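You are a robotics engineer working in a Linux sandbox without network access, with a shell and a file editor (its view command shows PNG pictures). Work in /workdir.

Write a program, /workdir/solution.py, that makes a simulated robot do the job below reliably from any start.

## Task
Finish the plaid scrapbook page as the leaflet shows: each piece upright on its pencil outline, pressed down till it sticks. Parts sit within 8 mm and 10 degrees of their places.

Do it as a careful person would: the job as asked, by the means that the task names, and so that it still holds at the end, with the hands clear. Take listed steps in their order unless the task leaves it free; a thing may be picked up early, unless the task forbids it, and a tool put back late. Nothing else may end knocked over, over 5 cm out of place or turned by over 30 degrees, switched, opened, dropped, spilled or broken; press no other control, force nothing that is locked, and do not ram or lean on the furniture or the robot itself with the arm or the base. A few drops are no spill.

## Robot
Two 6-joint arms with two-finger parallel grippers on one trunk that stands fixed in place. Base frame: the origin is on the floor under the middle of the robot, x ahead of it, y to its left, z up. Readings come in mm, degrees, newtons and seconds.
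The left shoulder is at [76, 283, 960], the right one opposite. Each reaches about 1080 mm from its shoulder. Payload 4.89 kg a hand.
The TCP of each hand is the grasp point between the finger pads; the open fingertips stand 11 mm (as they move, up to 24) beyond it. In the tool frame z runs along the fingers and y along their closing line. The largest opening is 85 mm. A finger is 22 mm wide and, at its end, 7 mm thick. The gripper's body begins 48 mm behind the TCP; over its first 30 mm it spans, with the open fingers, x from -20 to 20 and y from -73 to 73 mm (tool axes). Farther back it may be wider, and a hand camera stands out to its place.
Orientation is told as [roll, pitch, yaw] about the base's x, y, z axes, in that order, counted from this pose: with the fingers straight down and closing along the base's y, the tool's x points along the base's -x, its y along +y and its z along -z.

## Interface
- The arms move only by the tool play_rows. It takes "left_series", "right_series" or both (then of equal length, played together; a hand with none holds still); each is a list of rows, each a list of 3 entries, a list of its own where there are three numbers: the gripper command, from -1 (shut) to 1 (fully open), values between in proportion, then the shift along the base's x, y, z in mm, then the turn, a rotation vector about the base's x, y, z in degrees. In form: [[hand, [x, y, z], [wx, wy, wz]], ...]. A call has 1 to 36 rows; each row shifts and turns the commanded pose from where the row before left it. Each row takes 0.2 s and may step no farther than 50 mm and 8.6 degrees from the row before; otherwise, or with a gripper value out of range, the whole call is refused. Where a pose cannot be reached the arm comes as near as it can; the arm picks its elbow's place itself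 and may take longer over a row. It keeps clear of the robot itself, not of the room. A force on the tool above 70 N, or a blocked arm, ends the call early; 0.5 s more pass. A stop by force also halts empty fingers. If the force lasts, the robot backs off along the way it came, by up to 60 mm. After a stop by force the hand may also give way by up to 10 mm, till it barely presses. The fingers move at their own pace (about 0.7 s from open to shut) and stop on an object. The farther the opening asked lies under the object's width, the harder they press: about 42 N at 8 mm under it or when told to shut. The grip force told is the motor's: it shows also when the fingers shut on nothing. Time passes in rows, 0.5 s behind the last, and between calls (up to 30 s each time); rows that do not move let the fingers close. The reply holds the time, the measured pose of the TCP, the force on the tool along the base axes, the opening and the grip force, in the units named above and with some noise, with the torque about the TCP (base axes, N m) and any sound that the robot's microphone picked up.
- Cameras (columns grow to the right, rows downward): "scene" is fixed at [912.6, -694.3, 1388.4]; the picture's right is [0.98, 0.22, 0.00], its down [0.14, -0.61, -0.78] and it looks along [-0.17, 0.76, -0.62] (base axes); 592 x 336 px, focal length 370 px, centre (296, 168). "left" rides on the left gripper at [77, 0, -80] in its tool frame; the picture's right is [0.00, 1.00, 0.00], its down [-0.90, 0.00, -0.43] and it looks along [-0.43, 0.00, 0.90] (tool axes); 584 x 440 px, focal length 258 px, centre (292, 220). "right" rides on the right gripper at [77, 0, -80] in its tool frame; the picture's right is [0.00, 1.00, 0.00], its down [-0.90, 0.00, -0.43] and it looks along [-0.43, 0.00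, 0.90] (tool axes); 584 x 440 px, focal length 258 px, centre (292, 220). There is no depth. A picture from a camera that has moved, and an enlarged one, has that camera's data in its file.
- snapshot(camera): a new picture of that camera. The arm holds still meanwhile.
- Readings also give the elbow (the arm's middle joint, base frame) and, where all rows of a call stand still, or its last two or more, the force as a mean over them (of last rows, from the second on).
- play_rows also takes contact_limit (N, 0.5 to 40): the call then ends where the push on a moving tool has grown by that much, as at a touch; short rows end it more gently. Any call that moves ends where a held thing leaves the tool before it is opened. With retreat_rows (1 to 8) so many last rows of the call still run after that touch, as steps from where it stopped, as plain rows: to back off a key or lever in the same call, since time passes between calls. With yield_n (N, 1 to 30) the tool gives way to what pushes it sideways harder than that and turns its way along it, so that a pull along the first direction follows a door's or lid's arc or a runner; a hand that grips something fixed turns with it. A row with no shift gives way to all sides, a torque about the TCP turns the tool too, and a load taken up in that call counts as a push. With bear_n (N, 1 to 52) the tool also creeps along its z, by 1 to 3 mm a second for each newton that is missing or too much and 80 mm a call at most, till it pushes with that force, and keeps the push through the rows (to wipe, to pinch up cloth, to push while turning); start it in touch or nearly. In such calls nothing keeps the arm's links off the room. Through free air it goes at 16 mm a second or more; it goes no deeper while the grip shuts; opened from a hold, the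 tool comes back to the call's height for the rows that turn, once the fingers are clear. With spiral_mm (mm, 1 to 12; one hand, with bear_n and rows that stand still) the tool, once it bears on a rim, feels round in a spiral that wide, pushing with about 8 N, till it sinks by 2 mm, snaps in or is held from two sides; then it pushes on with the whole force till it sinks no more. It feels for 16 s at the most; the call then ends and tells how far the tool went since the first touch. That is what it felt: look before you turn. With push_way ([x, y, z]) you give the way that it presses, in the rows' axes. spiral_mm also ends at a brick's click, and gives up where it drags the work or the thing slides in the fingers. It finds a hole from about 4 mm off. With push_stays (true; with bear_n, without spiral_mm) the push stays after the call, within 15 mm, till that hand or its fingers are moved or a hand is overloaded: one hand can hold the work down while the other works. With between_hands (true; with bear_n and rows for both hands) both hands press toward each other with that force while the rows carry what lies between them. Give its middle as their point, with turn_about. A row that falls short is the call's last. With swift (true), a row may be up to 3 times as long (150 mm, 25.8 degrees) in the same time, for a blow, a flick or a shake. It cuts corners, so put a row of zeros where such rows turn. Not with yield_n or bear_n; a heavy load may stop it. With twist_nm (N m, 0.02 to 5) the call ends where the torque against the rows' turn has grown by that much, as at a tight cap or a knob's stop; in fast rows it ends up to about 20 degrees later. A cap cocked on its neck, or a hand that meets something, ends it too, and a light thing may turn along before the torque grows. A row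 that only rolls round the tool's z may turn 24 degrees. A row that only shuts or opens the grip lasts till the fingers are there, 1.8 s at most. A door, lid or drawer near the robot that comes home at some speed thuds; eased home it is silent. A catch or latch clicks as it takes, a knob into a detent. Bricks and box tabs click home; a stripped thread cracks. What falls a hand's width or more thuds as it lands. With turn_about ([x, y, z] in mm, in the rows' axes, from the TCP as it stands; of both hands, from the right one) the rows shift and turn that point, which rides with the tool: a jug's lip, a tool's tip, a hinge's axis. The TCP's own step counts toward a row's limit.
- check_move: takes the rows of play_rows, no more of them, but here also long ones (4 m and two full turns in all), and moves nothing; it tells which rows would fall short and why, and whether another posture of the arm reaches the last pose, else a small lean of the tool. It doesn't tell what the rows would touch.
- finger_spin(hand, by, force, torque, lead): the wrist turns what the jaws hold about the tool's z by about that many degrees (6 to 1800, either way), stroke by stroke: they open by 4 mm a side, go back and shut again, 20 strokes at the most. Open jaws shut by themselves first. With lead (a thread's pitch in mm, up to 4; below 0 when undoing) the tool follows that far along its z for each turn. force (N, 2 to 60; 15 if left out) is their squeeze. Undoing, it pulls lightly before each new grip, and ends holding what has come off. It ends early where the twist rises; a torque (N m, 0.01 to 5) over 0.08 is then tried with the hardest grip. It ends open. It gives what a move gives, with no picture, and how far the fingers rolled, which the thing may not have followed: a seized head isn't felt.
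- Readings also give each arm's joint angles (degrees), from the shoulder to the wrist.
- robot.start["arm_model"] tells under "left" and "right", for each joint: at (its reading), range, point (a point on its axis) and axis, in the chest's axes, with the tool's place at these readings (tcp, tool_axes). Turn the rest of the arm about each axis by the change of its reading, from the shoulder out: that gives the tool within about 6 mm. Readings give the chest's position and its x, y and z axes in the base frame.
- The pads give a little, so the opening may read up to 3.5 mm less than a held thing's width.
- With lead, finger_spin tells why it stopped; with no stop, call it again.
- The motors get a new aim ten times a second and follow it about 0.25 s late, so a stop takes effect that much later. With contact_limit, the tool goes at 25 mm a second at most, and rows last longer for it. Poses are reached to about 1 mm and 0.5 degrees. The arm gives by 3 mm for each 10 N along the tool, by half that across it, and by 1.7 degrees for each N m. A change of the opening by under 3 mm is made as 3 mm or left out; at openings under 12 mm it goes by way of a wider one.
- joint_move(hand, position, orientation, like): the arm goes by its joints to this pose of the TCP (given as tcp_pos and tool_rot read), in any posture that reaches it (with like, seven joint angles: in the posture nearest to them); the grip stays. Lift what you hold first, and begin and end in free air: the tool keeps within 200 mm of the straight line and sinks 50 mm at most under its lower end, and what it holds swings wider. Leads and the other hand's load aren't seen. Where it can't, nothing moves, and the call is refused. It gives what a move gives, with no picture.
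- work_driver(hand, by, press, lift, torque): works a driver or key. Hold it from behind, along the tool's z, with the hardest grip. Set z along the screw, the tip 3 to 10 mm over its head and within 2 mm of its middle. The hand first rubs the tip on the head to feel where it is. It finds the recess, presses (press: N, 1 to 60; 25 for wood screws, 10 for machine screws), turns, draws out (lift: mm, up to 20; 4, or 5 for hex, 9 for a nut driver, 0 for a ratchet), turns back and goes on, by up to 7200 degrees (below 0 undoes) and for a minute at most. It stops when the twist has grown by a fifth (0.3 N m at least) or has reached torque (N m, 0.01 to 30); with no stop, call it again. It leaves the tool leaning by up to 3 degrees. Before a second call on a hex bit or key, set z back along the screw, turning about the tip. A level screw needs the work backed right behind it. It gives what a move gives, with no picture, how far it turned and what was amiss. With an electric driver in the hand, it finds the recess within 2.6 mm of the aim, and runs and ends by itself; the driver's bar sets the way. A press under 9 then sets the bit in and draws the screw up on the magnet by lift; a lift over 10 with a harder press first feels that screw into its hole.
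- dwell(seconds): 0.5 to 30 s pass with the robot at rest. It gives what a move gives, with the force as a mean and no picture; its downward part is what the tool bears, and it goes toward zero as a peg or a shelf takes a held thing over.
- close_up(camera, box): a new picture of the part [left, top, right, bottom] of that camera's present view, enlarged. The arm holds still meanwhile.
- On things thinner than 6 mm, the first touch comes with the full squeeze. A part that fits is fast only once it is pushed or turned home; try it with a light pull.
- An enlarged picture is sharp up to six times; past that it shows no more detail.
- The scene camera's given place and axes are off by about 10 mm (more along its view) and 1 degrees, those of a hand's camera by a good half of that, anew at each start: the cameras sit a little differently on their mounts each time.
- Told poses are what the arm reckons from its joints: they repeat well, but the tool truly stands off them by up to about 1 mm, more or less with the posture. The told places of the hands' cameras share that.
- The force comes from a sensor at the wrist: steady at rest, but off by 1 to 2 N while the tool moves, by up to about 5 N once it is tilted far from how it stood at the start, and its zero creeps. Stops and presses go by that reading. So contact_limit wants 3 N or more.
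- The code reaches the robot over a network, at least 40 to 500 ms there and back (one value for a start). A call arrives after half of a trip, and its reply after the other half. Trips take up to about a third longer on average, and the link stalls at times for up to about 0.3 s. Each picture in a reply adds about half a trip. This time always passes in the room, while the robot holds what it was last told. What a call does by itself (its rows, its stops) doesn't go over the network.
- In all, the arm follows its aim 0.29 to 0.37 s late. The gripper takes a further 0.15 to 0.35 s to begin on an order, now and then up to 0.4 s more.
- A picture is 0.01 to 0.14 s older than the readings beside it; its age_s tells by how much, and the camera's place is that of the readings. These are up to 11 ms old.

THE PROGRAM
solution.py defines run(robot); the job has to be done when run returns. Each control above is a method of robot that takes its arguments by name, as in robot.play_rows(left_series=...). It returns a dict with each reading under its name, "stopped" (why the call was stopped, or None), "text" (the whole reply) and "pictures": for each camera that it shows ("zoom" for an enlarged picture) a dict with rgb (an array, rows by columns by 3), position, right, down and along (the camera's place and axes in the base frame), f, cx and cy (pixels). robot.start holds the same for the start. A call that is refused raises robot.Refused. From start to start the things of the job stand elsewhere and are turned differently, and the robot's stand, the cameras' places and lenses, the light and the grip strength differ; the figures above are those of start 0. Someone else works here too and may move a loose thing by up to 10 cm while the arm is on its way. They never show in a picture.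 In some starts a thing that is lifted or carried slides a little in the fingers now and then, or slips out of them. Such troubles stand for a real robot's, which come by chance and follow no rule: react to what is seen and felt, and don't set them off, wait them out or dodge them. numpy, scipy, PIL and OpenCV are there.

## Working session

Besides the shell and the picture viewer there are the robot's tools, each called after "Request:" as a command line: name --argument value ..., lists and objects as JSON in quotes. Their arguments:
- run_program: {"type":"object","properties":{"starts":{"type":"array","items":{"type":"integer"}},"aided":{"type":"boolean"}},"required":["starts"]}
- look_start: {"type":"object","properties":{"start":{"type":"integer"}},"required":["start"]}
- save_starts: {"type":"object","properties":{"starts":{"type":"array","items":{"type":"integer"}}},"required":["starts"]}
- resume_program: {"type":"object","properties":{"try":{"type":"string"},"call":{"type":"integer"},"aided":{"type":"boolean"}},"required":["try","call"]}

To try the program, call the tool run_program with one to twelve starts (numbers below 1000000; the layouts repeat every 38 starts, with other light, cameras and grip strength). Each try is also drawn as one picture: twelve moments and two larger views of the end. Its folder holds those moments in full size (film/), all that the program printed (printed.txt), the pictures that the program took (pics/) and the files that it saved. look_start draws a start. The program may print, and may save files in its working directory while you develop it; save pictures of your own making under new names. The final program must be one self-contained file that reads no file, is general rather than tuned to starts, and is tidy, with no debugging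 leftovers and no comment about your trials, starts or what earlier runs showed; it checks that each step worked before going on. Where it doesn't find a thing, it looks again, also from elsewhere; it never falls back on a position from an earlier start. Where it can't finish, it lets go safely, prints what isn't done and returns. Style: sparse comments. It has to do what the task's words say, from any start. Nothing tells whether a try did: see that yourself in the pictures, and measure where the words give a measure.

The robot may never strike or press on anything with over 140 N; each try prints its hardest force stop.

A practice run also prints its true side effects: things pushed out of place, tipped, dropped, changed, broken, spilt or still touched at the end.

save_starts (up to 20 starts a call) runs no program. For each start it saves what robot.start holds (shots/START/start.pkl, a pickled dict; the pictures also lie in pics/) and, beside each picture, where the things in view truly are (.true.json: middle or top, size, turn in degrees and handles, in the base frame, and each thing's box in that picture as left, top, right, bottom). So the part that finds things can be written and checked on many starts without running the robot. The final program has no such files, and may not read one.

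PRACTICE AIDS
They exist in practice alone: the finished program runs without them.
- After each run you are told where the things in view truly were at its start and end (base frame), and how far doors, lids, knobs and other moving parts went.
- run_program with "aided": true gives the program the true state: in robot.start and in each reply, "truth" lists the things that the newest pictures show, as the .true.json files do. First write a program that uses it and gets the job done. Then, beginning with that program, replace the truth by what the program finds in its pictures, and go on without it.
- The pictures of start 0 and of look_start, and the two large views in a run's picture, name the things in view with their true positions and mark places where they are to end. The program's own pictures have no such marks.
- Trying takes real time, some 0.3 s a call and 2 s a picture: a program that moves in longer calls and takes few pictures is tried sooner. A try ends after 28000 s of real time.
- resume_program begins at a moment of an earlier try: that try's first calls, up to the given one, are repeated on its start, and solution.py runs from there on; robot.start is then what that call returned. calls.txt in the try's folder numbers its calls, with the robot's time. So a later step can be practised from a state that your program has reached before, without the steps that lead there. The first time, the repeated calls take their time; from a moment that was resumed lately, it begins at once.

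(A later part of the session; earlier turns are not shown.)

```bash
cd /workdir && ls && ls dev src && cat dev/build.sh && wc -l src/* && cat src/p0*
```

```text
__pycache__
dev
pics
runs
shots
solution.py
src
start0
dev:
art.py
at1.py
at2.py
base.py
build.sh
cal1.py
drops.py
dropview.py
e1.py
e10.py
e11.py
e12.py
e13.py
e14.py
e15.py
e2.py
e3.py
e4.py
e5.py
e6.py
e7.py
e8.py
e9.py
ik.py
ld.py
moved.py
rigid.py
sol_v1.py
sol_v3.py
sol_v4.py
src_v4
src_v5
stats.py
t1.py
t10.py
t11.py
t12.py
t13.py
t14.py
t15.py
t16.py
t2.py
t3.py
t4.py
t5.py
t6.py
t7.py
t8.py
t9.py
tile.py
util.py
viz.py
x15.pkl
x7.pkl

src:
p0_head.py
p1_art.py
p2_see.py
p3_do.py
p8_drop.py
p9_log.py
#!/bin/bash
cd /workdir
base="src/p0_head.py src/p1_art.py src/p2_see.py src/p3_do.py"
if [ "$1" = final ]; then cat $base | grep -v '^ *log(' > solution.py
elif [ "$1" = drop ]; then cat $base src/p9_log.py src/p8_drop.py > solution.py
else cat $base src/p9_log.py > solution.py; fi
python3 -m py_compile solution.py && wc -l solution.py
   57 src/p0_head.py
   99 src/p1_art.py
  354 src/p2_see.py
  619 src/p3_do.py
   43 src/p8_drop.py
   15 src/p9_log.py
 1187 total
"""Finish the plaid scrapbook page: lay each piece on its pencil outline and press it down.

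Lengths are in mm and angles in degrees. A pose is [x, y, angle] in the base frame;
a stance of a hand is [x, y, z, roll, tilt, yaw].
Heights count from the top of the page, as the hand in use has felt it.
"""
from collections import Counter, namedtuple
from functools import lru_cache
from itertools import product

import cv2
import numpy as np
from scipy.ndimage import gaussian_filter1d
from scipy.optimize import least_squares, minimize
from scipy.sparse.csgraph import dijkstra
from scipy.spatial.distance import cdist
from scipy.spatial.transform import Rotation

CAMERA = 77, 0, -80  # in the tool frame
HALF_PAGE, THICKNESS, MAT = 152.5, 5, -1.5
ON_MAT, ON_PAGE, ON_BLOCK = 3.5, 5, 10.5  # the top of a piece that lies there
BITES = 4, 3.2, 2.6, 2  # how far the fingers reach down an edge, clear of the sticky underside
CARRY, HOVER = 22, 9
PEEL = 8
PRESS_FORCE = 25
ATTEMPTS = 6
LOOKOUTS = (280, -60, 380), (60, -60, 300), (330, 30, 330), (300, -160, 450)  # from the middle of the page
WEAK_MATCH, FAIR_MATCH, GOOD_MATCH = .4, .5, .65

# The leaflet's steps: each piece's outline as (x, y, angle) from the middle of the page.
STEPS = [
    [("tree snapshot", -113, 88, 5), ("wreath snapshot", -43, 80, -4)],
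    [("bell", 120, 4, 0), ("striped ornament", 72, -55, 0), ("bauble", 22, 7.5, 0)],
    [("bow", 22, 59, 0), ("bow", 72, -4, 0), ("bow", 120, 51, 0)],
    [("banner", -77, 8, 0)],
    [("letter Y", -20, -38, 0), ("letter L", -57, -38, 0), ("letter U", -94, -38, 0), ("letter J", -131, -38, 0)],
    [("tag", -88, -106, 3), ("disc", 12, -115, 0), ("disc", 118, -115, 0)],
]
SLOTS = [slot for step in STEPS for slot in step]
COUNTS = Counter(slot[0] for slot in SLOTS)

# Where a piece can be pinched, best first: (x, y, direction of closing, width).
GRIPS = {
    "tree snapshot": [(0, y, 0, 57) for y in (8, -12, 0, 24, -26)],
    "wreath snapshot": [(0, y, 0, 57) for y in (10, -12, 0, 24, -26)],
    "bauble": [(0, 3, 0, 42), (0, 0, 90, 66), (0, 9, 0, 42), (0, -3, 0, 42)],
    "striped ornament": [(0, 1, 0, 42), (0, 12, 0, 42), (0, 0, 90, 66), (0, -10, 0, 41)],
    "bell": [(0, -19, 0, 42), (0, 0, 90, 58)],
    "bow": [(0, 3, 0, 38), (0, 0, 90, 21)],
    "banner": [(x, 0, 90, 26) for x in (0, -25, 25, -45, 45)],
    "disc": [(0, 0, a, 34) for a in (0, 90, 45, 135, 22, 68, 112, 158)],
    "tag": [(x, 0, 90, 44) for x in (0, -18, 25, 12, -26)],
    **{"letter " + c: [(0, 0, 90, 38), (0, 0, 0, 29), (0, 12, 0, 29), (0, -12, 0, 29), (9, 0, 90, 38), (-9, 0, 90, 38)]
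       for c in "JULY"},
}
```

```bash
cd /workdir && cat src/p1*
```

```text
def spin(deg):
    c, s = np.cos(np.radians(deg)), np.sin(np.radians(deg))
    return np.array([[c, -s], [s, c]])


def poly(*numbers):
    return np.reshape(numbers, (-1, 2)).astype(float)


def mirrored(*numbers):
    half = poly(*numbers)
    return np.vstack([half, half[::-1] * [-1, 1]])


def box(x0, y0, x1, y1):
    return poly(x0, y0, x1, y0, x1, y1, x0, y1)


def circle(x, y, r):
    return np.array([spin(a)[:, 0] * r + [x, y] for a in range(0, 360, 10)])


def stroke(x0, y0, x1, y1, width):
    side = np.array([y0 - y1, x1 - x0]) * width / 2 / np.hypot(x1 - x0, y1 - y0)
    return poly(x0, y0, x1, y1, x1, y1, x0, y0) + np.outer([1, 1, -1, -1], side)


def snowflake(y, size):
    spoke = stroke(0, 0, 0, 1, .23), stroke(0, .42, .29, .7, .21), stroke(0, .42, -.29, .7, .21)
    return [p @ spin(a) * size + [0, y] for a in range(0, 360, 60) for p in spoke]


def script(base, width, *stems):
    return [stroke(x, base, x + .2 * h, base + h, width) for x, h in poly(*stems)]


RED, GREEN, WHITE, LIME = (186, 50, 52), (50, 115, 60), (228, 223, 208), (138, 188, 70)
BLUE, KRAFT, CREAM, DARK = (70, 103, 142), (218, 172, 100), (228, 215, 180), (45, 40, 36)
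FIR, FLOOR, GOLD, RUST, GREY = (48, 66, 34), (58, 38, 27), (135, 98, 46), (135, 68, 42), (118, 110, 98)
TILE = mirrored(10.5, 19, 13.3, 17.8, 14.5, 15, 14.5, -15, 13.3, -17.8, 10.5, -19)
FRAME, MOUNT, PHOTO = box(-28.5, -41, 28.5, 41), box(-25.5, -38, 25.5, 38), box(-23.3, -35.6, 23.3, 35.6)

# Each piece from above in mm, as layers of (colour, polygons); the first polygon is its outline.
ART = {
    "tree snapshot": [
        (RED, FRAME), (WHITE, MOUNT), (GOLD, PHOTO), (FLOOR, box(-23.3, -35.6, 23.3, -17.6)),
        (FIR, poly(0, 31, 15, -18, -14, -18), box(6, -29, 17, -16)),
        (BLUE, box(-1.5, -31, 6.5, -21)), (RED, box(-3, -21, 4.5, -11))],
    "wreath snapshot": [
        (GREEN, FRAME), (WHITE, MOUNT), (RUST, PHOTO), (GOLD, box(-23.3, -17.6, 23.3, 0)),
        (FLOOR, box(-23.3, -35.6, 23.3, -17.6)), (FIR, circle(0, 8.5, 9)), (RUST, circle(0, 8.5, 4.2)),
        (GREEN, box(2.5, -27, 11, -17), box(-16, -24, -9, -15)), (BLUE, box(-7, -19, 2.5, -9)),
        (RED, box(-11, -29.5, -4, -21))],
    "bauble": [
        (GREEN, mirrored(5.7, 33, 6.1, 23.3, 12, 19, 17, 13.8, 20, 8.3, 21, 3, 20, -2.6, 16.6, -8,
                         11, -13, 6, -17, 3, -22.5, .3, -33)),
        (DARK, box(-6, 23.3, 6, 33)), ((115, 165, 72), circle(0, 2.9, 11.8)), (WHITE, *snowflake(2.9, 9.9))],
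    "striped ornament": [
        (RED, mirrored(7.8, 33, 8.3, 23.3, 15, 21.8, 19, 19, 21, 14, 20.8, 10, 18.5, 5.5, 15, 3.5, 14, 1,
                       15.5, -2, 19, -4.5, 20.6, -8.5, 20.4, -13, 17.5, -18, 12, -21.5, 0, -33)),
        (DARK, box(-8.3, 23.3, 8.3, 33)), (WHITE, box(-21, 5.2, 21, 19.3), box(-21, -18, 21, -4.4)),
        (GREEN, *[box(-15, y, 15, y + .8) for y in (9.6, -13.8)],
         *[circle(x, y, 1.3) for x in (-10.7, -2, 6.6) for y in (13.2, -10.2)])],
    "bell": [
        (LIME, mirrored(1.5, 29, 3, 27, 3.4, 23, 8.5, 18, 11.5, 11, 13, 0, 14.5, -8, 17.5, -14, 20.5, -18.5,
                        21, -21.5, 19, -23, 5.2, -23.4, 4.6, -27, 2, -29)),
        (RUST, box(-4, 23, 4, 29)), (FIR, box(-6, -29, 6, -23.4)),
        (WHITE, box(-11, -11, 11, -10.2), *[circle(x, -7.6, 1.3) for x in (-8, -1.7, 4.6, 11)])],
    "bow": [
        (RED, mirrored(3.5, 6, 9, 9, 14.5, 11, 17.5, 10.3, 18.9, 5, 18.5, 1.5, 15.7, -3, 12, -3, 11.6, -5,
                       12.8, -6.2, 12.6, -8.6, 9.8, -11, 6.8, -10, 3, -4, 1, -3.3)),
        ((135, 42, 42), box(-3.4, -3.3, 3.4, 6)), (WHITE, stroke(4.5, 2, 13.5, 5.7, 1), stroke(-4.5, 2, -13.5, 5.7, 1))],
    "banner": [
        (CREAM, mirrored(62, 13, 54.2, 0, 62, -13)),
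        ((160, 42, 45), stroke(-41.5, 0, -38, 6.3, 2.6), box(-43, -5, -40, 1), box(-38, 4, -34, 6.5),
         box(-42, -6.6, 26, -5.2), box(31, -6.6, 43, -5.2), box(0, 1, 10, 2.3), box(14, 1, 20, 2.3),
         box(-10.6, -5, -8.2, 2.6), box(24.2, -5, 26.6, 2.6), box(-21, -.3, -18.3, 2.3), box(37, 1, 43, 2.3),
         circle(-15.4, 4.5, 1.5), circle(33.7, 4.5, 1.5), circle(-13, -4, 1.3), circle(22, -4, 1.3),
         *script(-6.6, 2.6, -33.8, 12.3, -29, 9, -24.6, 9, -17.6, 9, -6.2, 11.6, -1.4, 9, 3.3, 9, 8.1, 9,
                 12.4, 8, 17.7, 9, 31.5, 9, 36.2, 9, 40.7, 9))],
    "letter J": [
        (RED, TILE), (WHITE, box(-4, 8.6, 5, 13.5), poly(-1.8, 9, 3.4, 9, 3.4, -7.6, -.4, -13.4, -4.8, -13.2, -1.8, -7.6))],
    "letter U": [
        (GREEN, TILE), (WHITE, mirrored(0, -7.8, 2.8, -6.8, 3.9, -4, 3.9, 8.6, 1.6, 8.6, 1.6, 13.5, 11.2, 13.5,
                                        11.2, 8.6, 9, 8.6, 9, -5, 7.2, -10, 4, -12.7, 0, -13.5))],
    "letter L": [
        (RED, TILE), (WHITE, box(-10.6, 8.6, 1.2, 13.5), box(-7.4, -9, -2, 9), box(-10.6, -13.5, 11, -8.6),
                      box(5.2, -9, 11, -3.6))],
    "letter Y": [
        (GREEN, TILE), (WHITE, mirrored(0, 2.7, 3, 8.6, 1.4, 8.6, 1.4, 13.5, 11, 13.5, 11, 8.6, 9, 8.6, 2.4, -2.3,
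                                        2.4, -8.7, 5.1, -8.7, 5.1, -13.5))],
    "disc": [(BLUE, circle(0, 0, 17)), (WHITE, *snowflake(0, 14.3))],
    "tag": [
        (KRAFT, poly(-42, 12, -32, 22, 42, 22, 42, -22, -32, -22, -42, -12)), (RED, circle(-34.2, 0, 3.6)),
        (FLOOR, *[box(-25, y - .15, 36, y + .15) for y in (-2, -8.7, -15.4)], box(11.5, 6.7, 22, 8),
         stroke(-10.3, 4.5, -7.8, 16, 2), stroke(6, 4, 7.9, 13, 2), stroke(13, 8, 17.5, 14.5, 2),
         box(13, 15, 24.5, 16.2), box(22, 8, 24.4, 12.5), box(-14, 4.3, -11, 7.5),
         *script(6.7, 2, -6.6, 6.4, -3.4, 6.4, 0, 9, 3.4, 6.4))],
}
```

```bash
cd /workdir && cat src/p2*
```

```text
# top: the height of the middle of its face; lean: a rotation vector about the base's x and y.
Piece = namedtuple("Piece", "kind pose top lean score", defaults=((0, 0), 1))
Grasp = namedtuple("Grasp", "x y closing width flip tilt depth askew")
Plan = namedtuple("Plan", "cost hand piece grasp opening tight")


class Trouble(Exception):
    """A step did not work."""


def wrap(deg, period=360):
    return (deg + period / 2) % period - period / 2


def placed(pose, points):
    return points @ spin(pose[2]).T + pose[:2]


def compose(pose, inner):
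    return np.r_[placed(pose, np.asarray(inner[:2])), pose[2] + inner[2]]


def relative(pose, other):
    return np.r_[(other[:2] - pose[:2]) @ spin(pose[2]), wrap(other[2] - pose[2])]


def grid(half_x, half_y, res):
    x, y = (np.arange(-(h // res), h // res + 1) * res for h in (half_x, half_y))
    return np.stack(np.meshgrid(x, y), -1)


def outline(kind):
    return ART[kind][0][1]


def symmetry(kind):
    return 60 if kind == "disc" else 360


def frame(piece):
    return Rotation.from_rotvec([*piece.lean, 0], degrees=True) * Rotation.from_euler("z", piece.pose[2], degrees=True)


def on_face(piece, points):
    """Where points of a piece's face are in space."""
    return points @ frame(piece).as_matrix()[:, :2].T + [*piece.pose[:2], piece.top]


def footprint(piece):
    return on_face(piece, outline(piece.kind))[:, :2]


def apart(piece, other):
    return np.hypot(*(piece.pose - other.pose)[:2])


def may_touch(piece, other):
    return apart(piece, other) < outline(piece.kind).max() + outline(other.kind).max()


def block_under(piece):
    return placed(piece.pose, .45 * box(*outline(piece.kind).min(0), *outline(piece.kind).max(0)))


def rim(polygon):
    return np.vstack([np.linspace(a, b, int(np.linalg.norm(b - a)) + 1, endpoint=False)
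                      for a, b in zip(polygon, np.roll(polygon, -1, 0))])


def clearance(points, polygon):
    polygon = np.float32(polygon)
    return min((-cv2.pointPolygonTest(polygon, (float(x), float(y)), True) for x, y in points), default=np.inf)


def blurred(image, sigma):
    return cv2.GaussianBlur(image, (0, 0), sigma)


def colours(rgb):
    """Two hues and a brightness on a log scale, so that light and colour cast only add to them."""
    mix = np.float32([[1, -1, 0], [.4, .4, -.8], [.25, .3, .15]])
    return np.log(np.float32(rgb) + 15) @ mix.T


def tip_length(gap):
    """How far the fingertips stand beyond the TCP at an opening."""
    return np.sqrt(57.5 ** 2 - (gap / 2 - 5.5) ** 2) - 33


class View:
    """A hand camera's picture, with the camera's place corrected by the error of its mount."""

    def __init__(self, picture, tcp, tool, gap, mount, floor):
        self.picture = picture
        self.centre = np.array([picture["cx"], picture["cy"]]) - .5
        self.aim(mount, floor)
        self.layers = {"colour": colours(picture["rgb"])}
        self.free = np.float32(self.past_fingers(tcp - [0, 0, floor], tool, gap))

    def aim(self, mount, floor):
        axes = np.array([self.picture[k] for k in ("right", "down", "along")]).T
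        self.position = self.picture["position"] + axes @ mount[:3] - [0, 0, floor]
        self.axes = axes @ Rotation.from_rotvec(mount[3:], degrees=True).as_matrix()

    def rays(self, pixels):
        flat = (pixels - self.centre) / self.picture["f"]
        return np.concatenate([flat, np.ones_like(flat[..., :1])], -1) @ self.axes.T

    def past_fingers(self, tcp, tool, gap):
        rows, columns = self.picture["rgb"].shape[:2]
        dx, dy, dz = np.moveaxis(self.rays(np.indices((columns, rows)).T) @ tool, -1, 0)
        x, y, z = (self.position - tcp) @ tool
        inward, tip = np.maximum(-dx, 1e-6), tip_length(gap)
        enters = z + dz * (x - 13) / inward
        leaves = np.minimum((x + 12) / inward, (tip - z) / dz)
        return (enters > tip + 2) | (abs(y + leaves * dy) < gap / 2) & (enters > -25)

    def pixels(self, xy, z):
        seen = (xy - self.position[:2]) @ self.axes[:2] + (z - self.position[2]) * self.axes[2]
        return self.centre + self.picture["f"] * seen[..., :2] / np.maximum(seen[..., 2:], 1)

    def ground(self, pixels):
        rays = self.rays(pixels)
        return self.position[:2] - rays[..., :2] * self.position[2] / rays[..., 2:]

    def hide(self, polygon, z):
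        shape = np.int32(self.pixels(polygon, z))
        cv2.fillPoly(self.free, [shape], 0)
        cv2.polylines(self.free, [shape], True, 0, int(self.scale(8)) + 1)

    def scale(self, mm):
        return mm * self.picture["f"] / self.position[2]

    def layer(self, name):
        """The colours, or as "detail" what is left of them without the soft shadows."""
        if name not in self.layers:
            colour, free, size = self.layers["colour"], self.free[..., None], self.scale(7)
            light = blurred(colour * free, size) / (blurred(self.free, size)[..., None] + 1e-3)
            self.layers[name] = blurred((colour - light) * free, self.scale(.6))
        return self.layers[name]

    def sample(self, xy, z=0, layer="colour", smooth=0):
        where = np.float32(self.pixels(xy, z))
        image = blurred(self.layer(layer), self.scale(smooth)) if smooth else self.layer(layer)
        values = cv2.remap(image, where, None, cv2.INTER_LINEAR)
        return values, cv2.remap(self.free, where, None, cv2.INTER_LINEAR) > .99


class Pattern:
    """How a flat thing looks: values and their weights on a grid in its own frame."""

    def __init__(self, values, weights, res, layer="colour"):
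        self.values, self.weights, self.res, self.layer = values, weights, res, layer
        self.middle = (np.array(values.shape[1::-1]) - 1) / 2
        self.points = grid(*(self.middle + .5) * res, res)
        x, y = self.points.reshape(-1, 2).T
        self.terms = np.array([[channel, channel, np.ones_like(x), x, y] for channel in values.reshape(-1, 3).T])

    def turned(self, angle, res):
        corners = self.points[[0, -1], 0] @ spin(angle).T
        where = np.float32(grid(*abs(corners).max(0), res) @ spin(angle) / self.res + self.middle)
        soft = blurred(self.values, .4 * res / self.res)
        return (cv2.remap(soft, where, None, cv2.INTER_LINEAR, borderMode=cv2.BORDER_REPLICATE),
                cv2.remap(self.weights, where, None, cv2.INTER_NEAREST))

    def candidates(self, view, around, reach, angles, z, res, count):
        """The best distinct poses, from a coarse search within reach of a place."""
        points = grid(*np.add(reach, np.hypot(*self.middle) * self.res + res), res)
        image, seen = view.sample(placed(around, points), z, self.layer, .35 * res)
        if not seen.any():
            return []
        image[~seen] = np.median(image[seen], 0)
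        image += np.random.default_rng(0).normal(0, .02, image.shape)
        peaks = []
        for angle in angles:
            values, weights = self.turned(angle, res)
            scores = np.nan_to_num(cv2.matchTemplate(image, values, cv2.TM_CCOEFF_NORMED, mask=weights))
            inner = points[len(values) // 2:, values.shape[1] // 2:]
            for row, column in np.argwhere((scores == cv2.dilate(scores, np.ones((7, 7)))) & (scores > .2)):
                peaks.append((scores[row, column], *inner[row, column], angle))
        found = []
        for _, *pose in sorted(peaks, reverse=True):
            if len(found) < count and all((abs(relative(np.array(pose), f)) > (10, 10, 35)).any() for f in found):
                found.append(np.array(pose))
        return [compose(around, pose) for pose in found]

    def score(self, view, piece):
        """Correlation with a view, leaving out any even slope of the light."""
        points = on_face(piece, self.points)
        values, seen = view.sample(points[..., :2], points[..., 2:], self.layer)
        weights = (self.weights * seen[..., None]).reshape(-1, 3)
        if weights[:, 0].sum() < min(.65 * self.weights[..., 0].sum(), 2000 / self.res ** 2):
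            return 0
        values, products = values.reshape(-1, 3), 0
        for channel in range(3):
            self.terms[channel, 0] = values[:, channel]
            sums = (self.terms[channel] * weights[:, channel]) @ self.terms[channel].T
            products += sums[:2, :2] - sums[:2, 2:] @ np.linalg.solve(sums[2:, 2:] + 1e-6 * np.eye(3), sums[2:, :2])
        return products[0, 1] / np.sqrt(products[0, 0] * products[1, 1] + 1e-9)

    def fit(self, views, guess, in_space=False):
        """The best match near a guess; in space, its height and lean are fitted too."""
        start = np.r_[guess.pose, guess.top, guess.lean]
        steps = np.diag([1.5, 1.5, 2, 2, 8, 8][:6 if in_space else 3])

        def piece(q):
            q = np.r_[q, start[len(q):]]
            return guess._replace(pose=q[:3], top=q[3], lean=q[4:])

        first = start[:len(steps)]
        options = {"initial_simplex": np.vstack([first, first + steps]), "xatol": .1, "fatol": 1e-3, "maxfev": 600}
        best = minimize(lambda q: -np.mean([self.score(view, piece(q)) for view in views]), first,
                        method="Nelder-Mead", options=options)
        return piece(best.x)._replace(score=-best.fun)


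@lru_cache(maxsize=None)
def drawing(kind, on_mat, res):
    """A piece's pattern. The brightness around it is only known on the mat."""
    points = grid(*outline(kind).max(0) + 3 + res, res)
    fine = 5
    canvas = np.full((len(points) * fine, points.shape[1] * fine, 3), GREY, np.uint8)
    for colour, *polygons in ART[kind]:
        for polygon in polygons:
            corners = ((polygon - points[0, 0]) / res * fine + fine // 2) * 16
            cv2.fillPoly(canvas, [np.int32(corners)], colour, shift=4)
    inside = np.array([[-clearance([p], outline(kind)) for p in row] for row in points])
    canvas[cv2.resize(inside, canvas.shape[1::-1]) < 0] = GREY
    image = cv2.resize(blurred(canvas, .3 * fine), points.shape[1::-1], interpolation=cv2.INTER_AREA)
    weights = np.stack([inside > -3, inside > -3, inside > (-3 if on_mat else res)], -1)
    return Pattern(colours(image), np.float32(weights), res)


def spot_page(view, heights=range(-120, 121, 15)):
    """A bright square with a dark border, at any turn and table height: its pose and height."""
    below = np.r_[view.position[:2], 0]
    points, square = grid(600, 600, 4), grid(232, 232, 4)
    templates = []
    for angle in range(-87, 1, 3):
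        bright = np.float32(abs(square @ spin(angle)).max(-1) < HALF_PAGE)
        templates.append((angle, blurred(bright, .6) - blurred(bright, 2)))
    best = (-np.inf,)
    for z in heights:
        image, seen = view.sample(placed(below, points), z, "detail", 1.5)
        for angle, template in templates:
            scores = cv2.matchTemplate(np.clip(image[..., 2], -.1, .1) * seen, template, cv2.TM_CCORR)
            _, score, _, (column, row) = cv2.minMaxLoc(scores)
            best = max(best, (score, *points[row + len(square) // 2, column + len(square) // 2], angle, z))
    return compose(below, best[1:4]), best[4]


def page_edges(view, page, reach):
    """Pixels on the page's edges, with the outward direction of each in the page's frame."""
    across, along = np.arange(-reach - 4, reach + 4, .25), np.linspace(-14, 14, 15)
    pixels, normals = [], []
    for side, middle in product(range(0, 360, 90), np.linspace(-132, 132, 9)):
        edge = compose(page, [0, 0, side])
        values, seen = view.sample(placed(edge, np.stack(np.meshgrid(across + HALF_PAGE, along + middle), -1)))
        profile = np.median(values[..., 2], 0)
        fall = -gaussian_filter1d(profile, 3, order=1)
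        i = 16 + np.argmax(fall[16:-16])
        if seen.all() and profile[i - 12] - profile[i + 12] > .12 and fall[i] > max(fall[i - 1], fall[i + 1]):
            shift = (fall[i - 1] - fall[i + 1]) / (fall[i - 1] - 2 * fall[i] + fall[i + 1]) / 8
            pixels.append(view.pixels(placed(edge, np.array([HALF_PAGE + across[i] + shift, middle])), 0))
            normals.append(spin(side)[:, 0])
    return np.reshape(pixels, (-1, 2)), np.reshape(normals, (-1, 2))


def fit_page(views, page, floor, mount, spreads, reaches):
    """Adjust page pose, page height and camera mount to the page's edges in the views.

    The spreads tell how far the height, the mount's shift and its turn may be off.
    """
    start = np.r_[page, floor, mount, 0]
    prior = np.r_[0, 0, 0, .3 / np.repeat(spreads, (1, 3, 3)), .3]

    def misses(q):
        out = []
        for view, (pixels, normals) in zip(views, edges):
            view.aim(q[4:10], q[3])
            inside = (view.ground(pixels) - q[:2]) @ spin(q[2])
            out.append((inside * normals).sum(1) - HALF_PAGE - q[10] / view.scale(1))
        return np.concatenate(out)

    q = start
    for reach in reaches:
        for view in views:
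            view.aim(q[4:10], q[3])
        edges = [page_edges(view, q[:3], reach) for view in views]
        q = least_squares(lambda q: np.r_[misses(q), (q - start) * prior], q, loss="cauchy", f_scale=.6).x
    good = np.vstack([normals for _, normals in edges])[abs(misses(q)) < 1.2]
    if len(good) < 10 * len(views) or abs(good).sum(0).min() < 3:
        raise Trouble("the page's edges are not where they seemed to be")
    return q[:3], q[3], q[4:10]


def page_pattern(views, page, res):
    points = grid(HALF_PAGE + 6, HALF_PAGE + 6, res)
    total, weight = 0, 1e-6
    for view in views:
        values, seen = view.sample(placed(page, points), 0, "detail", .3 * res)
        total, weight = total + values * seen[..., None], weight + seen[..., None]
    return Pattern(np.float32(total / weight), np.float32(np.repeat(weight > .5, 3, -1)), res, "detail")


def upright_page(views, page):
    """The page's pose, turned so that the leaflet's layout falls on the pencil lines."""
    pencil = np.vstack([placed(np.array(place), rim(outline(kind) * .94)) for step in STEPS for kind, *place in step])
    darkness = []
    for turn in range(0, 360, 90):
        samples = [view.sample(placed(compose(page, [0, 0, turn]), pencil)[None], 0, "detail") for view in views]
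        darkness.append(-np.concatenate([values[seen][:, 2] for values, seen in samples]).mean())
    second, best = np.sort(darkness)[-2:]
    if best < max(2 * second, .01):
        raise Trouble("the pencil outlines don't show")
    return compose(page, [0, 0, 90 * np.argmax(darkness)])


def matches(guess, view, reach, turn, on_mat, res, count):
    """Places in a view that look like a piece, within a reach and a turn of a guess."""
    pattern, period = drawing(guess.kind, on_mat, 1), symmetry(guess.kind)
    step = min(15, 500 / outline(guess.kind).max())
    turn = min(turn, period / 2)
    angles = np.linspace(-turn, turn, 2 * int(np.ceil(turn / step)) + 1)
    found = [pattern.fit([view], guess._replace(pose=pose))
             for pose in pattern.candidates(view, guess.pose, reach, angles, guess.top, res, count)]
    for piece in found:
        piece.pose[2] = guess.pose[2] + wrap(piece.pose[2] - guess.pose[2], period)
    return found


def best_match(guess, view, reach, turn, least=FAIR_MATCH, grounds=(False,)):
    found = [piece for on_mat in grounds for piece in matches(guess, view, (reach, reach), turn, on_mat, 1.5, 2)]
    piece = max(found, key=lambda p: p.score, default=None)
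    if piece is None or piece.score < least:
        raise Trouble("it isn't where it should be")
    return piece


def piece_in_space(guess, views):
    """A piece's place, height and lean from views on different sides of it."""
    sights, places = [], []
    for view in views:
        seen = best_match(guess, view, 25, 30, WEAK_MATCH, (True, False))
        slant = (view.position[:2] - seen.pose[:2]) / (view.position[2] - guess.top)
        sights.append(np.c_[np.eye(2), -slant])
        places.append(seen.pose[:2])
    x, y, rise = np.linalg.lstsq(np.vstack(sights), np.concatenate(places), rcond=None)[0]
    piece = seen._replace(pose=np.array([x, y, seen.pose[2]]), top=guess.top + rise)
    for _ in range(2):
        piece = drawing(guess.kind, False, 1).fit(views, piece, in_space=True)
    return piece
```

```bash
cd /workdir && sed -n 1,330p src/p3*
```

```text
def attitude(roll, tilt, yaw):
    return Rotation.from_euler("xyz", [roll, tilt, yaw], degrees=True).as_matrix() * [-1, 1, -1]


def tip_drop(gap, roll, tilt):
    """How far the lowest corner of a fingertip lies below the TCP."""
    return abs(attitude(roll, tilt, 0)[2]) @ [9.7, gap / 2 + 5, tip_length(gap)]


def pinch(piece, grasp, above=0):
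    """The stance that pinches a piece, or one that far above it."""
    turn = frame(piece) * Rotation.from_euler("ZX", [grasp.closing + 90 + grasp.flip, grasp.askew], degrees=True)
    back = (tip_length(grasp.width) - 10) * np.sin(np.radians(grasp.tilt))
    height = tip_drop(grasp.width, 0, grasp.tilt) - grasp.depth + above
    place = on_face(piece, np.array(grasp[:2])) + turn.apply([back, 0, height])
    return np.r_[place, (turn * Rotation.from_euler("y", grasp.tilt, degrees=True)).as_euler("xyz", degrees=True)]


def variants(piece, x, y, closing, width, flip, tilt):
    """A grasp, shallower ones, and ones more upright than a leaning piece, each with its risk."""
    slope = np.dot(piece.lean, spin(piece.pose[2] + closing + 90 + flip)[:, 0])
    for askew, bite in product((0, -slope / 2, -slope) if abs(slope) > 3 else (0,), BITES):
        cos, sin = abs(spin(askew)[0])
        grasp = Grasp(x, y, closing, width * cos + THICKNESS * sin, flip, tilt, bite + width / 2 * sin, askew)
        yield grasp, 2 * abs(askew) + 30 * (BITES[0] - bite)


def upright(xy, z, yaw):
    return np.r_[xy, z, 0, 0, yaw]


def behind_camera(camera, tilt, yaw):
    return np.r_[camera - attitude(0, tilt, yaw) @ CAMERA, 0, tilt, yaw]


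def drawn_back(stance, by):
    return stance - np.r_[attitude(*stance[3:])[:, 2] * by, 0, 0, 0]


def at_height(stance, z):
    return np.r_[stance[:2], z, stance[3:]]


def finger_room(stance, width, obstacles):
    """The free space beside the closed fingers; less than none if they would stand on something."""
    sides = np.outer([-1, 1], [width / 2 + 2, width / 2 + 7]).ravel()
    tip = tip_length(width)
    fingers = [*product((-9.7, -5, 0, 5, 9.7), sides, [tip]), *product((-11, 11), sides, (tip - 2, tip - 6, tip - 11))]
    points = stance[:3] + fingers @ attitude(*stance[3:]).T
    return min([clearance(points[points[:, 2] < top + .5, :2], polygon) for polygon, top in obstacles] + [20])


def cheapest_way(places, tolls):
    """The corners of the cheapest way from the first place to the second, by short hops between places."""
    lengths = cdist(places, places)
    costs = np.where(lengths < 28, lengths * (tolls + tolls[:, None]), 0)
    following = dijkstra(costs, indices=1, return_predecessors=True)[1]
    way = [0]
    while following[way[-1]] >= 0:
        way.append(following[way[-1]])
    return cv2.approxPolyDP(np.float32(places[way]), 5, False)[1:-1, 0]


class Hand:
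    def __init__(self, robot, name):
        self.robot, self.name, self.side = robot, name, 1 if name == "left" else -1
        self.mount, self.floor, self.opening, self.page_pattern = np.zeros(6), 750, 85, None
        self.shoulder = np.array([60, 420 * self.side, 960])
        self.read(robot.start)

    def read(self, reply):
        self.tcp, self.angles, self.force, self.gap, self.squeeze = (
            np.array(reply[f"{self.name}_{key}"], float)
            for key in ("tcp_pos", "tool_rot", "wrist_force", "finger_gap", "grip_force"))

    @property
    def stance(self):
        return np.r_[self.tcp - [0, 0, self.floor], self.angles]

    @property
    def tips(self):
        return self.stance[2] - tip_drop(self.gap, *self.angles[:2])

    @property
    def holds(self):
        return self.opening > 0 and self.gap > self.opening + 1.5 and self.squeeze > 2

    def heading(self, xy):
        x, y = xy - self.shoulder[:2]
        return np.degrees(np.arctan2(y, x) + self.side * 134 / np.hypot(x, y))

    def posture(self, stance):
        """Reach to spare, angle of the last joint, and the place of the forearm's end."""
        tool = attitude(*stance[3:])
        wrist = stance[:3] + [0, 0, self.floor] - 242.2 * tool[:, 2]
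        across = np.r_[spin(self.heading(wrist[:2]))[:, 1], 0]
        link = np.cross(tool[:, 2], across)
        link /= np.linalg.norm(link)
        end = wrist - 100 * link + 134 * self.side * across
        roll = np.degrees(np.arctan2(tool[:, 1] @ link, -tool[:, 0] @ link))
        return 817 - np.linalg.norm(end - self.shoulder), roll, end - [0, 0, self.floor]

    def within_reach(self, stance, spare):
        for _ in range(100):
            if self.posture(stance)[0] >= spare:
                break
            stance = stance - np.r_[4 * spin(self.heading(stance[:2]))[:, 0], 0, 0, 0, 0]
        return stance

    def play(self, rows, **options):
        command = float(np.clip(self.opening / 42.5 - 1, -1, 1))
        series = [[command, row[:3].tolist(), row[3:].tolist()] for row in rows]
        reply = self.robot.play_rows(**{self.name + "_series": series}, **options)
        self.read(reply)
        log("STOP", reply["stopped"]) if reply["stopped"] and "as much as was asked" not in reply["stopped"] else 0
        return reply["stopped"]

    def route(self, stances, steps):
        """The way through the stances, in steps, as straight as the reach allows."""
        corners = np.array([self.stance, *stances])
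        for corner in corners:
            ahead = self.heading(corner[:2])
            corner[5] = ahead + wrap(corner[5] - ahead)
        path = [corners[0]]
        for goal, step in zip(corners[1:], np.broadcast_to(steps, len(stances))):
            change = goal - path[-1]
            count = max(np.linalg.norm(change[:3]) / step, np.linalg.norm(change[3:]) / 8, 1)
            between = np.linspace(path[-1], goal, int(np.ceil(count)) + 1)[1:-1]
            path += [self.within_reach(stance, 2) for stance in between] + [goal]
        return path

    def travel(self, stances, steps, rest=0, **options):
        """Go through the stances; tells why it was stopped, if it was."""
        path = self.route(stances, steps)
        path = np.array(path + path[-1:] * rest)
        turns = Rotation.from_euler("xyz", path[:, 3:], degrees=True)
        shifts, turns = np.diff(path[:, :3], axis=0), (turns[1:] * turns[:-1].inv()).as_rotvec(degrees=True)
        parts = 1 + np.int32(np.maximum(np.linalg.norm(shifts, axis=1) / 49, np.linalg.norm(turns, axis=1) / 8.5))
        rows = np.repeat(np.c_[shifts, turns] / parts[:, None], parts, 0)
        for first in range(0, len(rows), 36):
            stopped = self.play(rows[first:first + 36], **options)
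            if stopped:
                return stopped

    def move(self, *stances, steps=45, rest=1):
        held = self.holds
        for _ in range(2):
            stopped = self.travel(stances, steps, rest)
            if held and not self.holds:
                raise Trouble("it slipped out of the fingers")
            miss = self.stance - stances[-1]
            if np.linalg.norm(miss[:3]) < 3.5 and abs(wrap(miss[3:])).max() < 2:
                return
            log("MISS", miss, self.posture(self.stance)[:2], self.posture(stances[-1])[:2], self.force)
            if np.linalg.norm(self.force) > 8 or "force" in (stopped or ""):
                break
            stances, steps = stances[-1:], np.min(steps)
        raise Trouble(f"the {self.name} hand didn't get where it was sent")

    def lower(self, z, step=1.3):
        """Go down to a height; tells whether something was touched first."""
        return bool(self.travel([at_height(self.stance, z)], step, contact_limit=3))

    def rise(self, z=65):
        if self.stance[2] < z - 5:
            self.travel([at_height(self.stance, z)], 15)

    def set_fingers(self, opening):
        self.opening = opening
        self.play(np.zeros((2, 6)))

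    def look(self):
        picture = self.robot.snapshot(camera=self.name)["pictures"][self.name]
        log("look", keep(self, picture))
        return View(picture, self.tcp, attitude(*self.angles), self.gap, self.mount, self.floor)

    def look_from(self, camera, yaw, tilt=0):
        """A picture from a place, or from as near to it as the arm gets."""
        ahead = self.heading(camera[:2])
        stance = behind_camera(camera, tilt, ahead + np.clip(wrap(yaw - ahead), -160, 160))
        if not self.holds:
            self.opening = 85
        self.move(self.within_reach(stance, 15), rest=2)
        return self.look()

    def let_go(self):
        """Set down whatever is held, and rise."""
        if self.holds:
            self.lower(tip_drop(self.gap, *self.angles[:2]) - 10, 2)
            self.set_fingers(self.gap + 5)
        self.rise()

    def park(self):
        self.rise()
        self.travel([upright([400, 330 * self.side], 1100 - self.floor, 0)], 45)


class Job:
    def __init__(self, robot):
        self.left, self.right = self.hands = Hand(robot, "left"), Hand(robot, "right")
        self.hand, self.page = self.left, None
        self.loose, self.homes, self.stuck, self.loosened = [], [], [], set()

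    def use(self, hand):
        if hand is not self.hand:
            self.hand.park()
            self.hand = hand
        return hand

    def target(self, slot):
        return Piece(slot[0], compose(self.page, slot[1:]), ON_PAGE)

    def laid(self):
        return [self.target(slot) for slot in self.stuck]

    def sits(self, slot, piece, mm, degrees):
        x, y, turn = relative(self.target(slot).pose, piece.pose)
        return np.hypot(x, y) < mm and abs(wrap(turn, symmetry(piece.kind))) < degrees

    def at_home(self, piece):
        return piece.top == ON_BLOCK and any(apart(piece, home) < 6 for home in self.homes)

    def obstacles(self, but):
        """All that lies on the table, as (polygon, height), but for one piece."""
        pieces = [on_face(piece, outline(piece.kind)) for piece in self.loose + self.laid() if piece is not but]
        page = box(-HALF_PAGE, -HALF_PAGE, HALF_PAGE, HALF_PAGE)
        return ([(corners[:, :2], corners[:, 2].max()) for corners in pieces]
                + [(block_under(home), ON_BLOCK - THICKNESS) for home in self.homes]
                + [(placed(self.page, page), 0), (placed(self.page, 10 * page), MAT)])

    def over_page(self, x, y, z, turn, tilt=0):
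        camera = compose(self.page, [x, y, turn])
        return self.hand.look_from(np.r_[camera[:2], z], camera[2], tilt)

    def set_up(self):
        """Find the page and fit both hands' cameras to it, looking from elsewhere if need be."""
        for x, y, yaw in (600, -40, 0), (600, -250, 0), (560, 120, 0), (450, -100, 45), (640, -150, -60):
            try:
                hand = self.use(self.right)
                view = hand.look_from(np.array([x, y, 1280 - hand.floor]), yaw)
                page, z = spot_page(view)
                self.page, floor, _ = fit_page([view], page, hand.floor + z, hand.mount, (30, .01, .01), (12, 5))
                for hand in self.right, self.left:
                    hand.floor = floor
                    self.calibrate(self.use(hand))
                return
            except Trouble as trouble:
                print("looking for the page:", trouble)
        raise Trouble("the page wasn't found")

    def calibrate(self, hand):
        self.page[2] = wrap(self.page[2] + 45, 90) - 45
        views = [self.over_page(*place) for place in (
            (0, 0, 300, 0, 20), (0, 70, 250, -90), (-100, -100, 150, -90), (-100, -110, 150, 90),
            (90, -60, 240, 90), (-90, 40, 240, 90), (20, 0, 340, 180))]
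        page, hand.floor, mount = fit_page(views, self.page, hand.floor, np.zeros(6), (30, 8, 1), (20, 6, 2.5))
        self.page = upright_page(views, page)
        hand.floor += self.feel_page(hand)
        self.page, _, hand.mount = fit_page(views, self.page, hand.floor, mount, (.01, 8, 1), (2.5,))
        hand.page_pattern = page_pattern(views, self.page, 1.5)

    def feel_page(self, hand):
        hand.opening = 0
        for x, y in (0, 0), (0, -70), (-60, 30):
            above = upright(placed(self.page, np.array([x, y])), 70, hand.angles[2])
            hand.move(above, at_height(above, tip_length(0) + 9), steps=(45, 15))
            touched = hand.lower(tip_length(0) - 6)
            height = hand.tips
            hand.rise()
            if touched and abs(height) < 3.5:
                return height
        raise Trouble("the page wasn't felt where it was seen")

    def overview(self):
        """A picture of the whole page; its pose is found afresh."""
        for x, y, z in (0, -20, 320), (0, -90, 430):
            view = self.over_page(x, y, z, 90, 15)
            page, _ = spot_page(view, [0])
            page[2] = self.page[2] + wrap(page[2] - self.page[2], 90)
            try:
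                self.page = fit_page([view], page, self.hand.floor, self.hand.mount, (.01, .01, .01), (10, 3))[0]
                return view
            except Trouble as trouble:
                print("looking at the page:", trouble)
        raise Trouble("the page wasn't found")

    def track_page(self, view, piece, leeway):
        """Follow the loose page by its plaid. That repeats, so only a small shift can be trusted."""
        for other in self.laid() + [piece]:
            view.hide(footprint(other), other.top)
        page = self.hand.page_pattern.fit([view], Piece("page", self.page, 0))
        log("page", page.score, relative(self.page, page.pose))
        followed = page.score > FAIR_MATCH and abs(relative(self.page, page.pose)).max() < leeway
        if followed:
            self.page = page.pose
        return followed

    def missing(self):
        return COUNTS - Counter(piece.kind for piece in self.loose + self.laid())

    def beneath(self, piece):
        """The known pieces that the middle of this one lies over."""
        return [other for other in self.loose + self.laid() if clearance([piece.pose[:2]], footprint(other)) < 0]

    def sightings(self, x, y, z, grounds):
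        """What looks like a missing piece, likeliest first, as each hand sees its side of the table."""
        found = []
        for hand in sorted(self.hands, key=lambda hand: hand is not self.hand):
            view = self.over_page(-self.use(hand).side * x, y, z, 90)
            for kind, on_mat in product(self.missing(), grounds):
                middle = Piece(kind, compose(self.page, [-hand.side * x, 0, 0]), ON_BLOCK)
                found += matches(middle, view, (280, 240), 180, on_mat, 2.5, 3 + 2 * COUNTS[kind])
        return sorted(found, key=lambda piece: .2 * bool(self.beneath(piece)) - piece.score)

    def survey(self):
        """Find the pieces on the blocks where they wait."""
        for piece in self.sightings(*LOOKOUTS[0], grounds=(True,)):
            if piece.score > GOOD_MATCH and self.missing()[piece.kind] and not self.beneath(piece):
                self.loose.append(piece)
        log("survey", "; ".join(f"{p.kind} {p.score:.2f} {relative(self.page, p.pose).round().astype(int)}" for p in self.loose))
        self.search()
        self.homes = [piece for piece in self.loose if piece.top == ON_BLOCK]

    def search(self):
        """Look from more places for the missing pieces, and closely at all that could be one."""
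        refuted = []
        for lookout in LOOKOUTS:
            if not self.missing():
```

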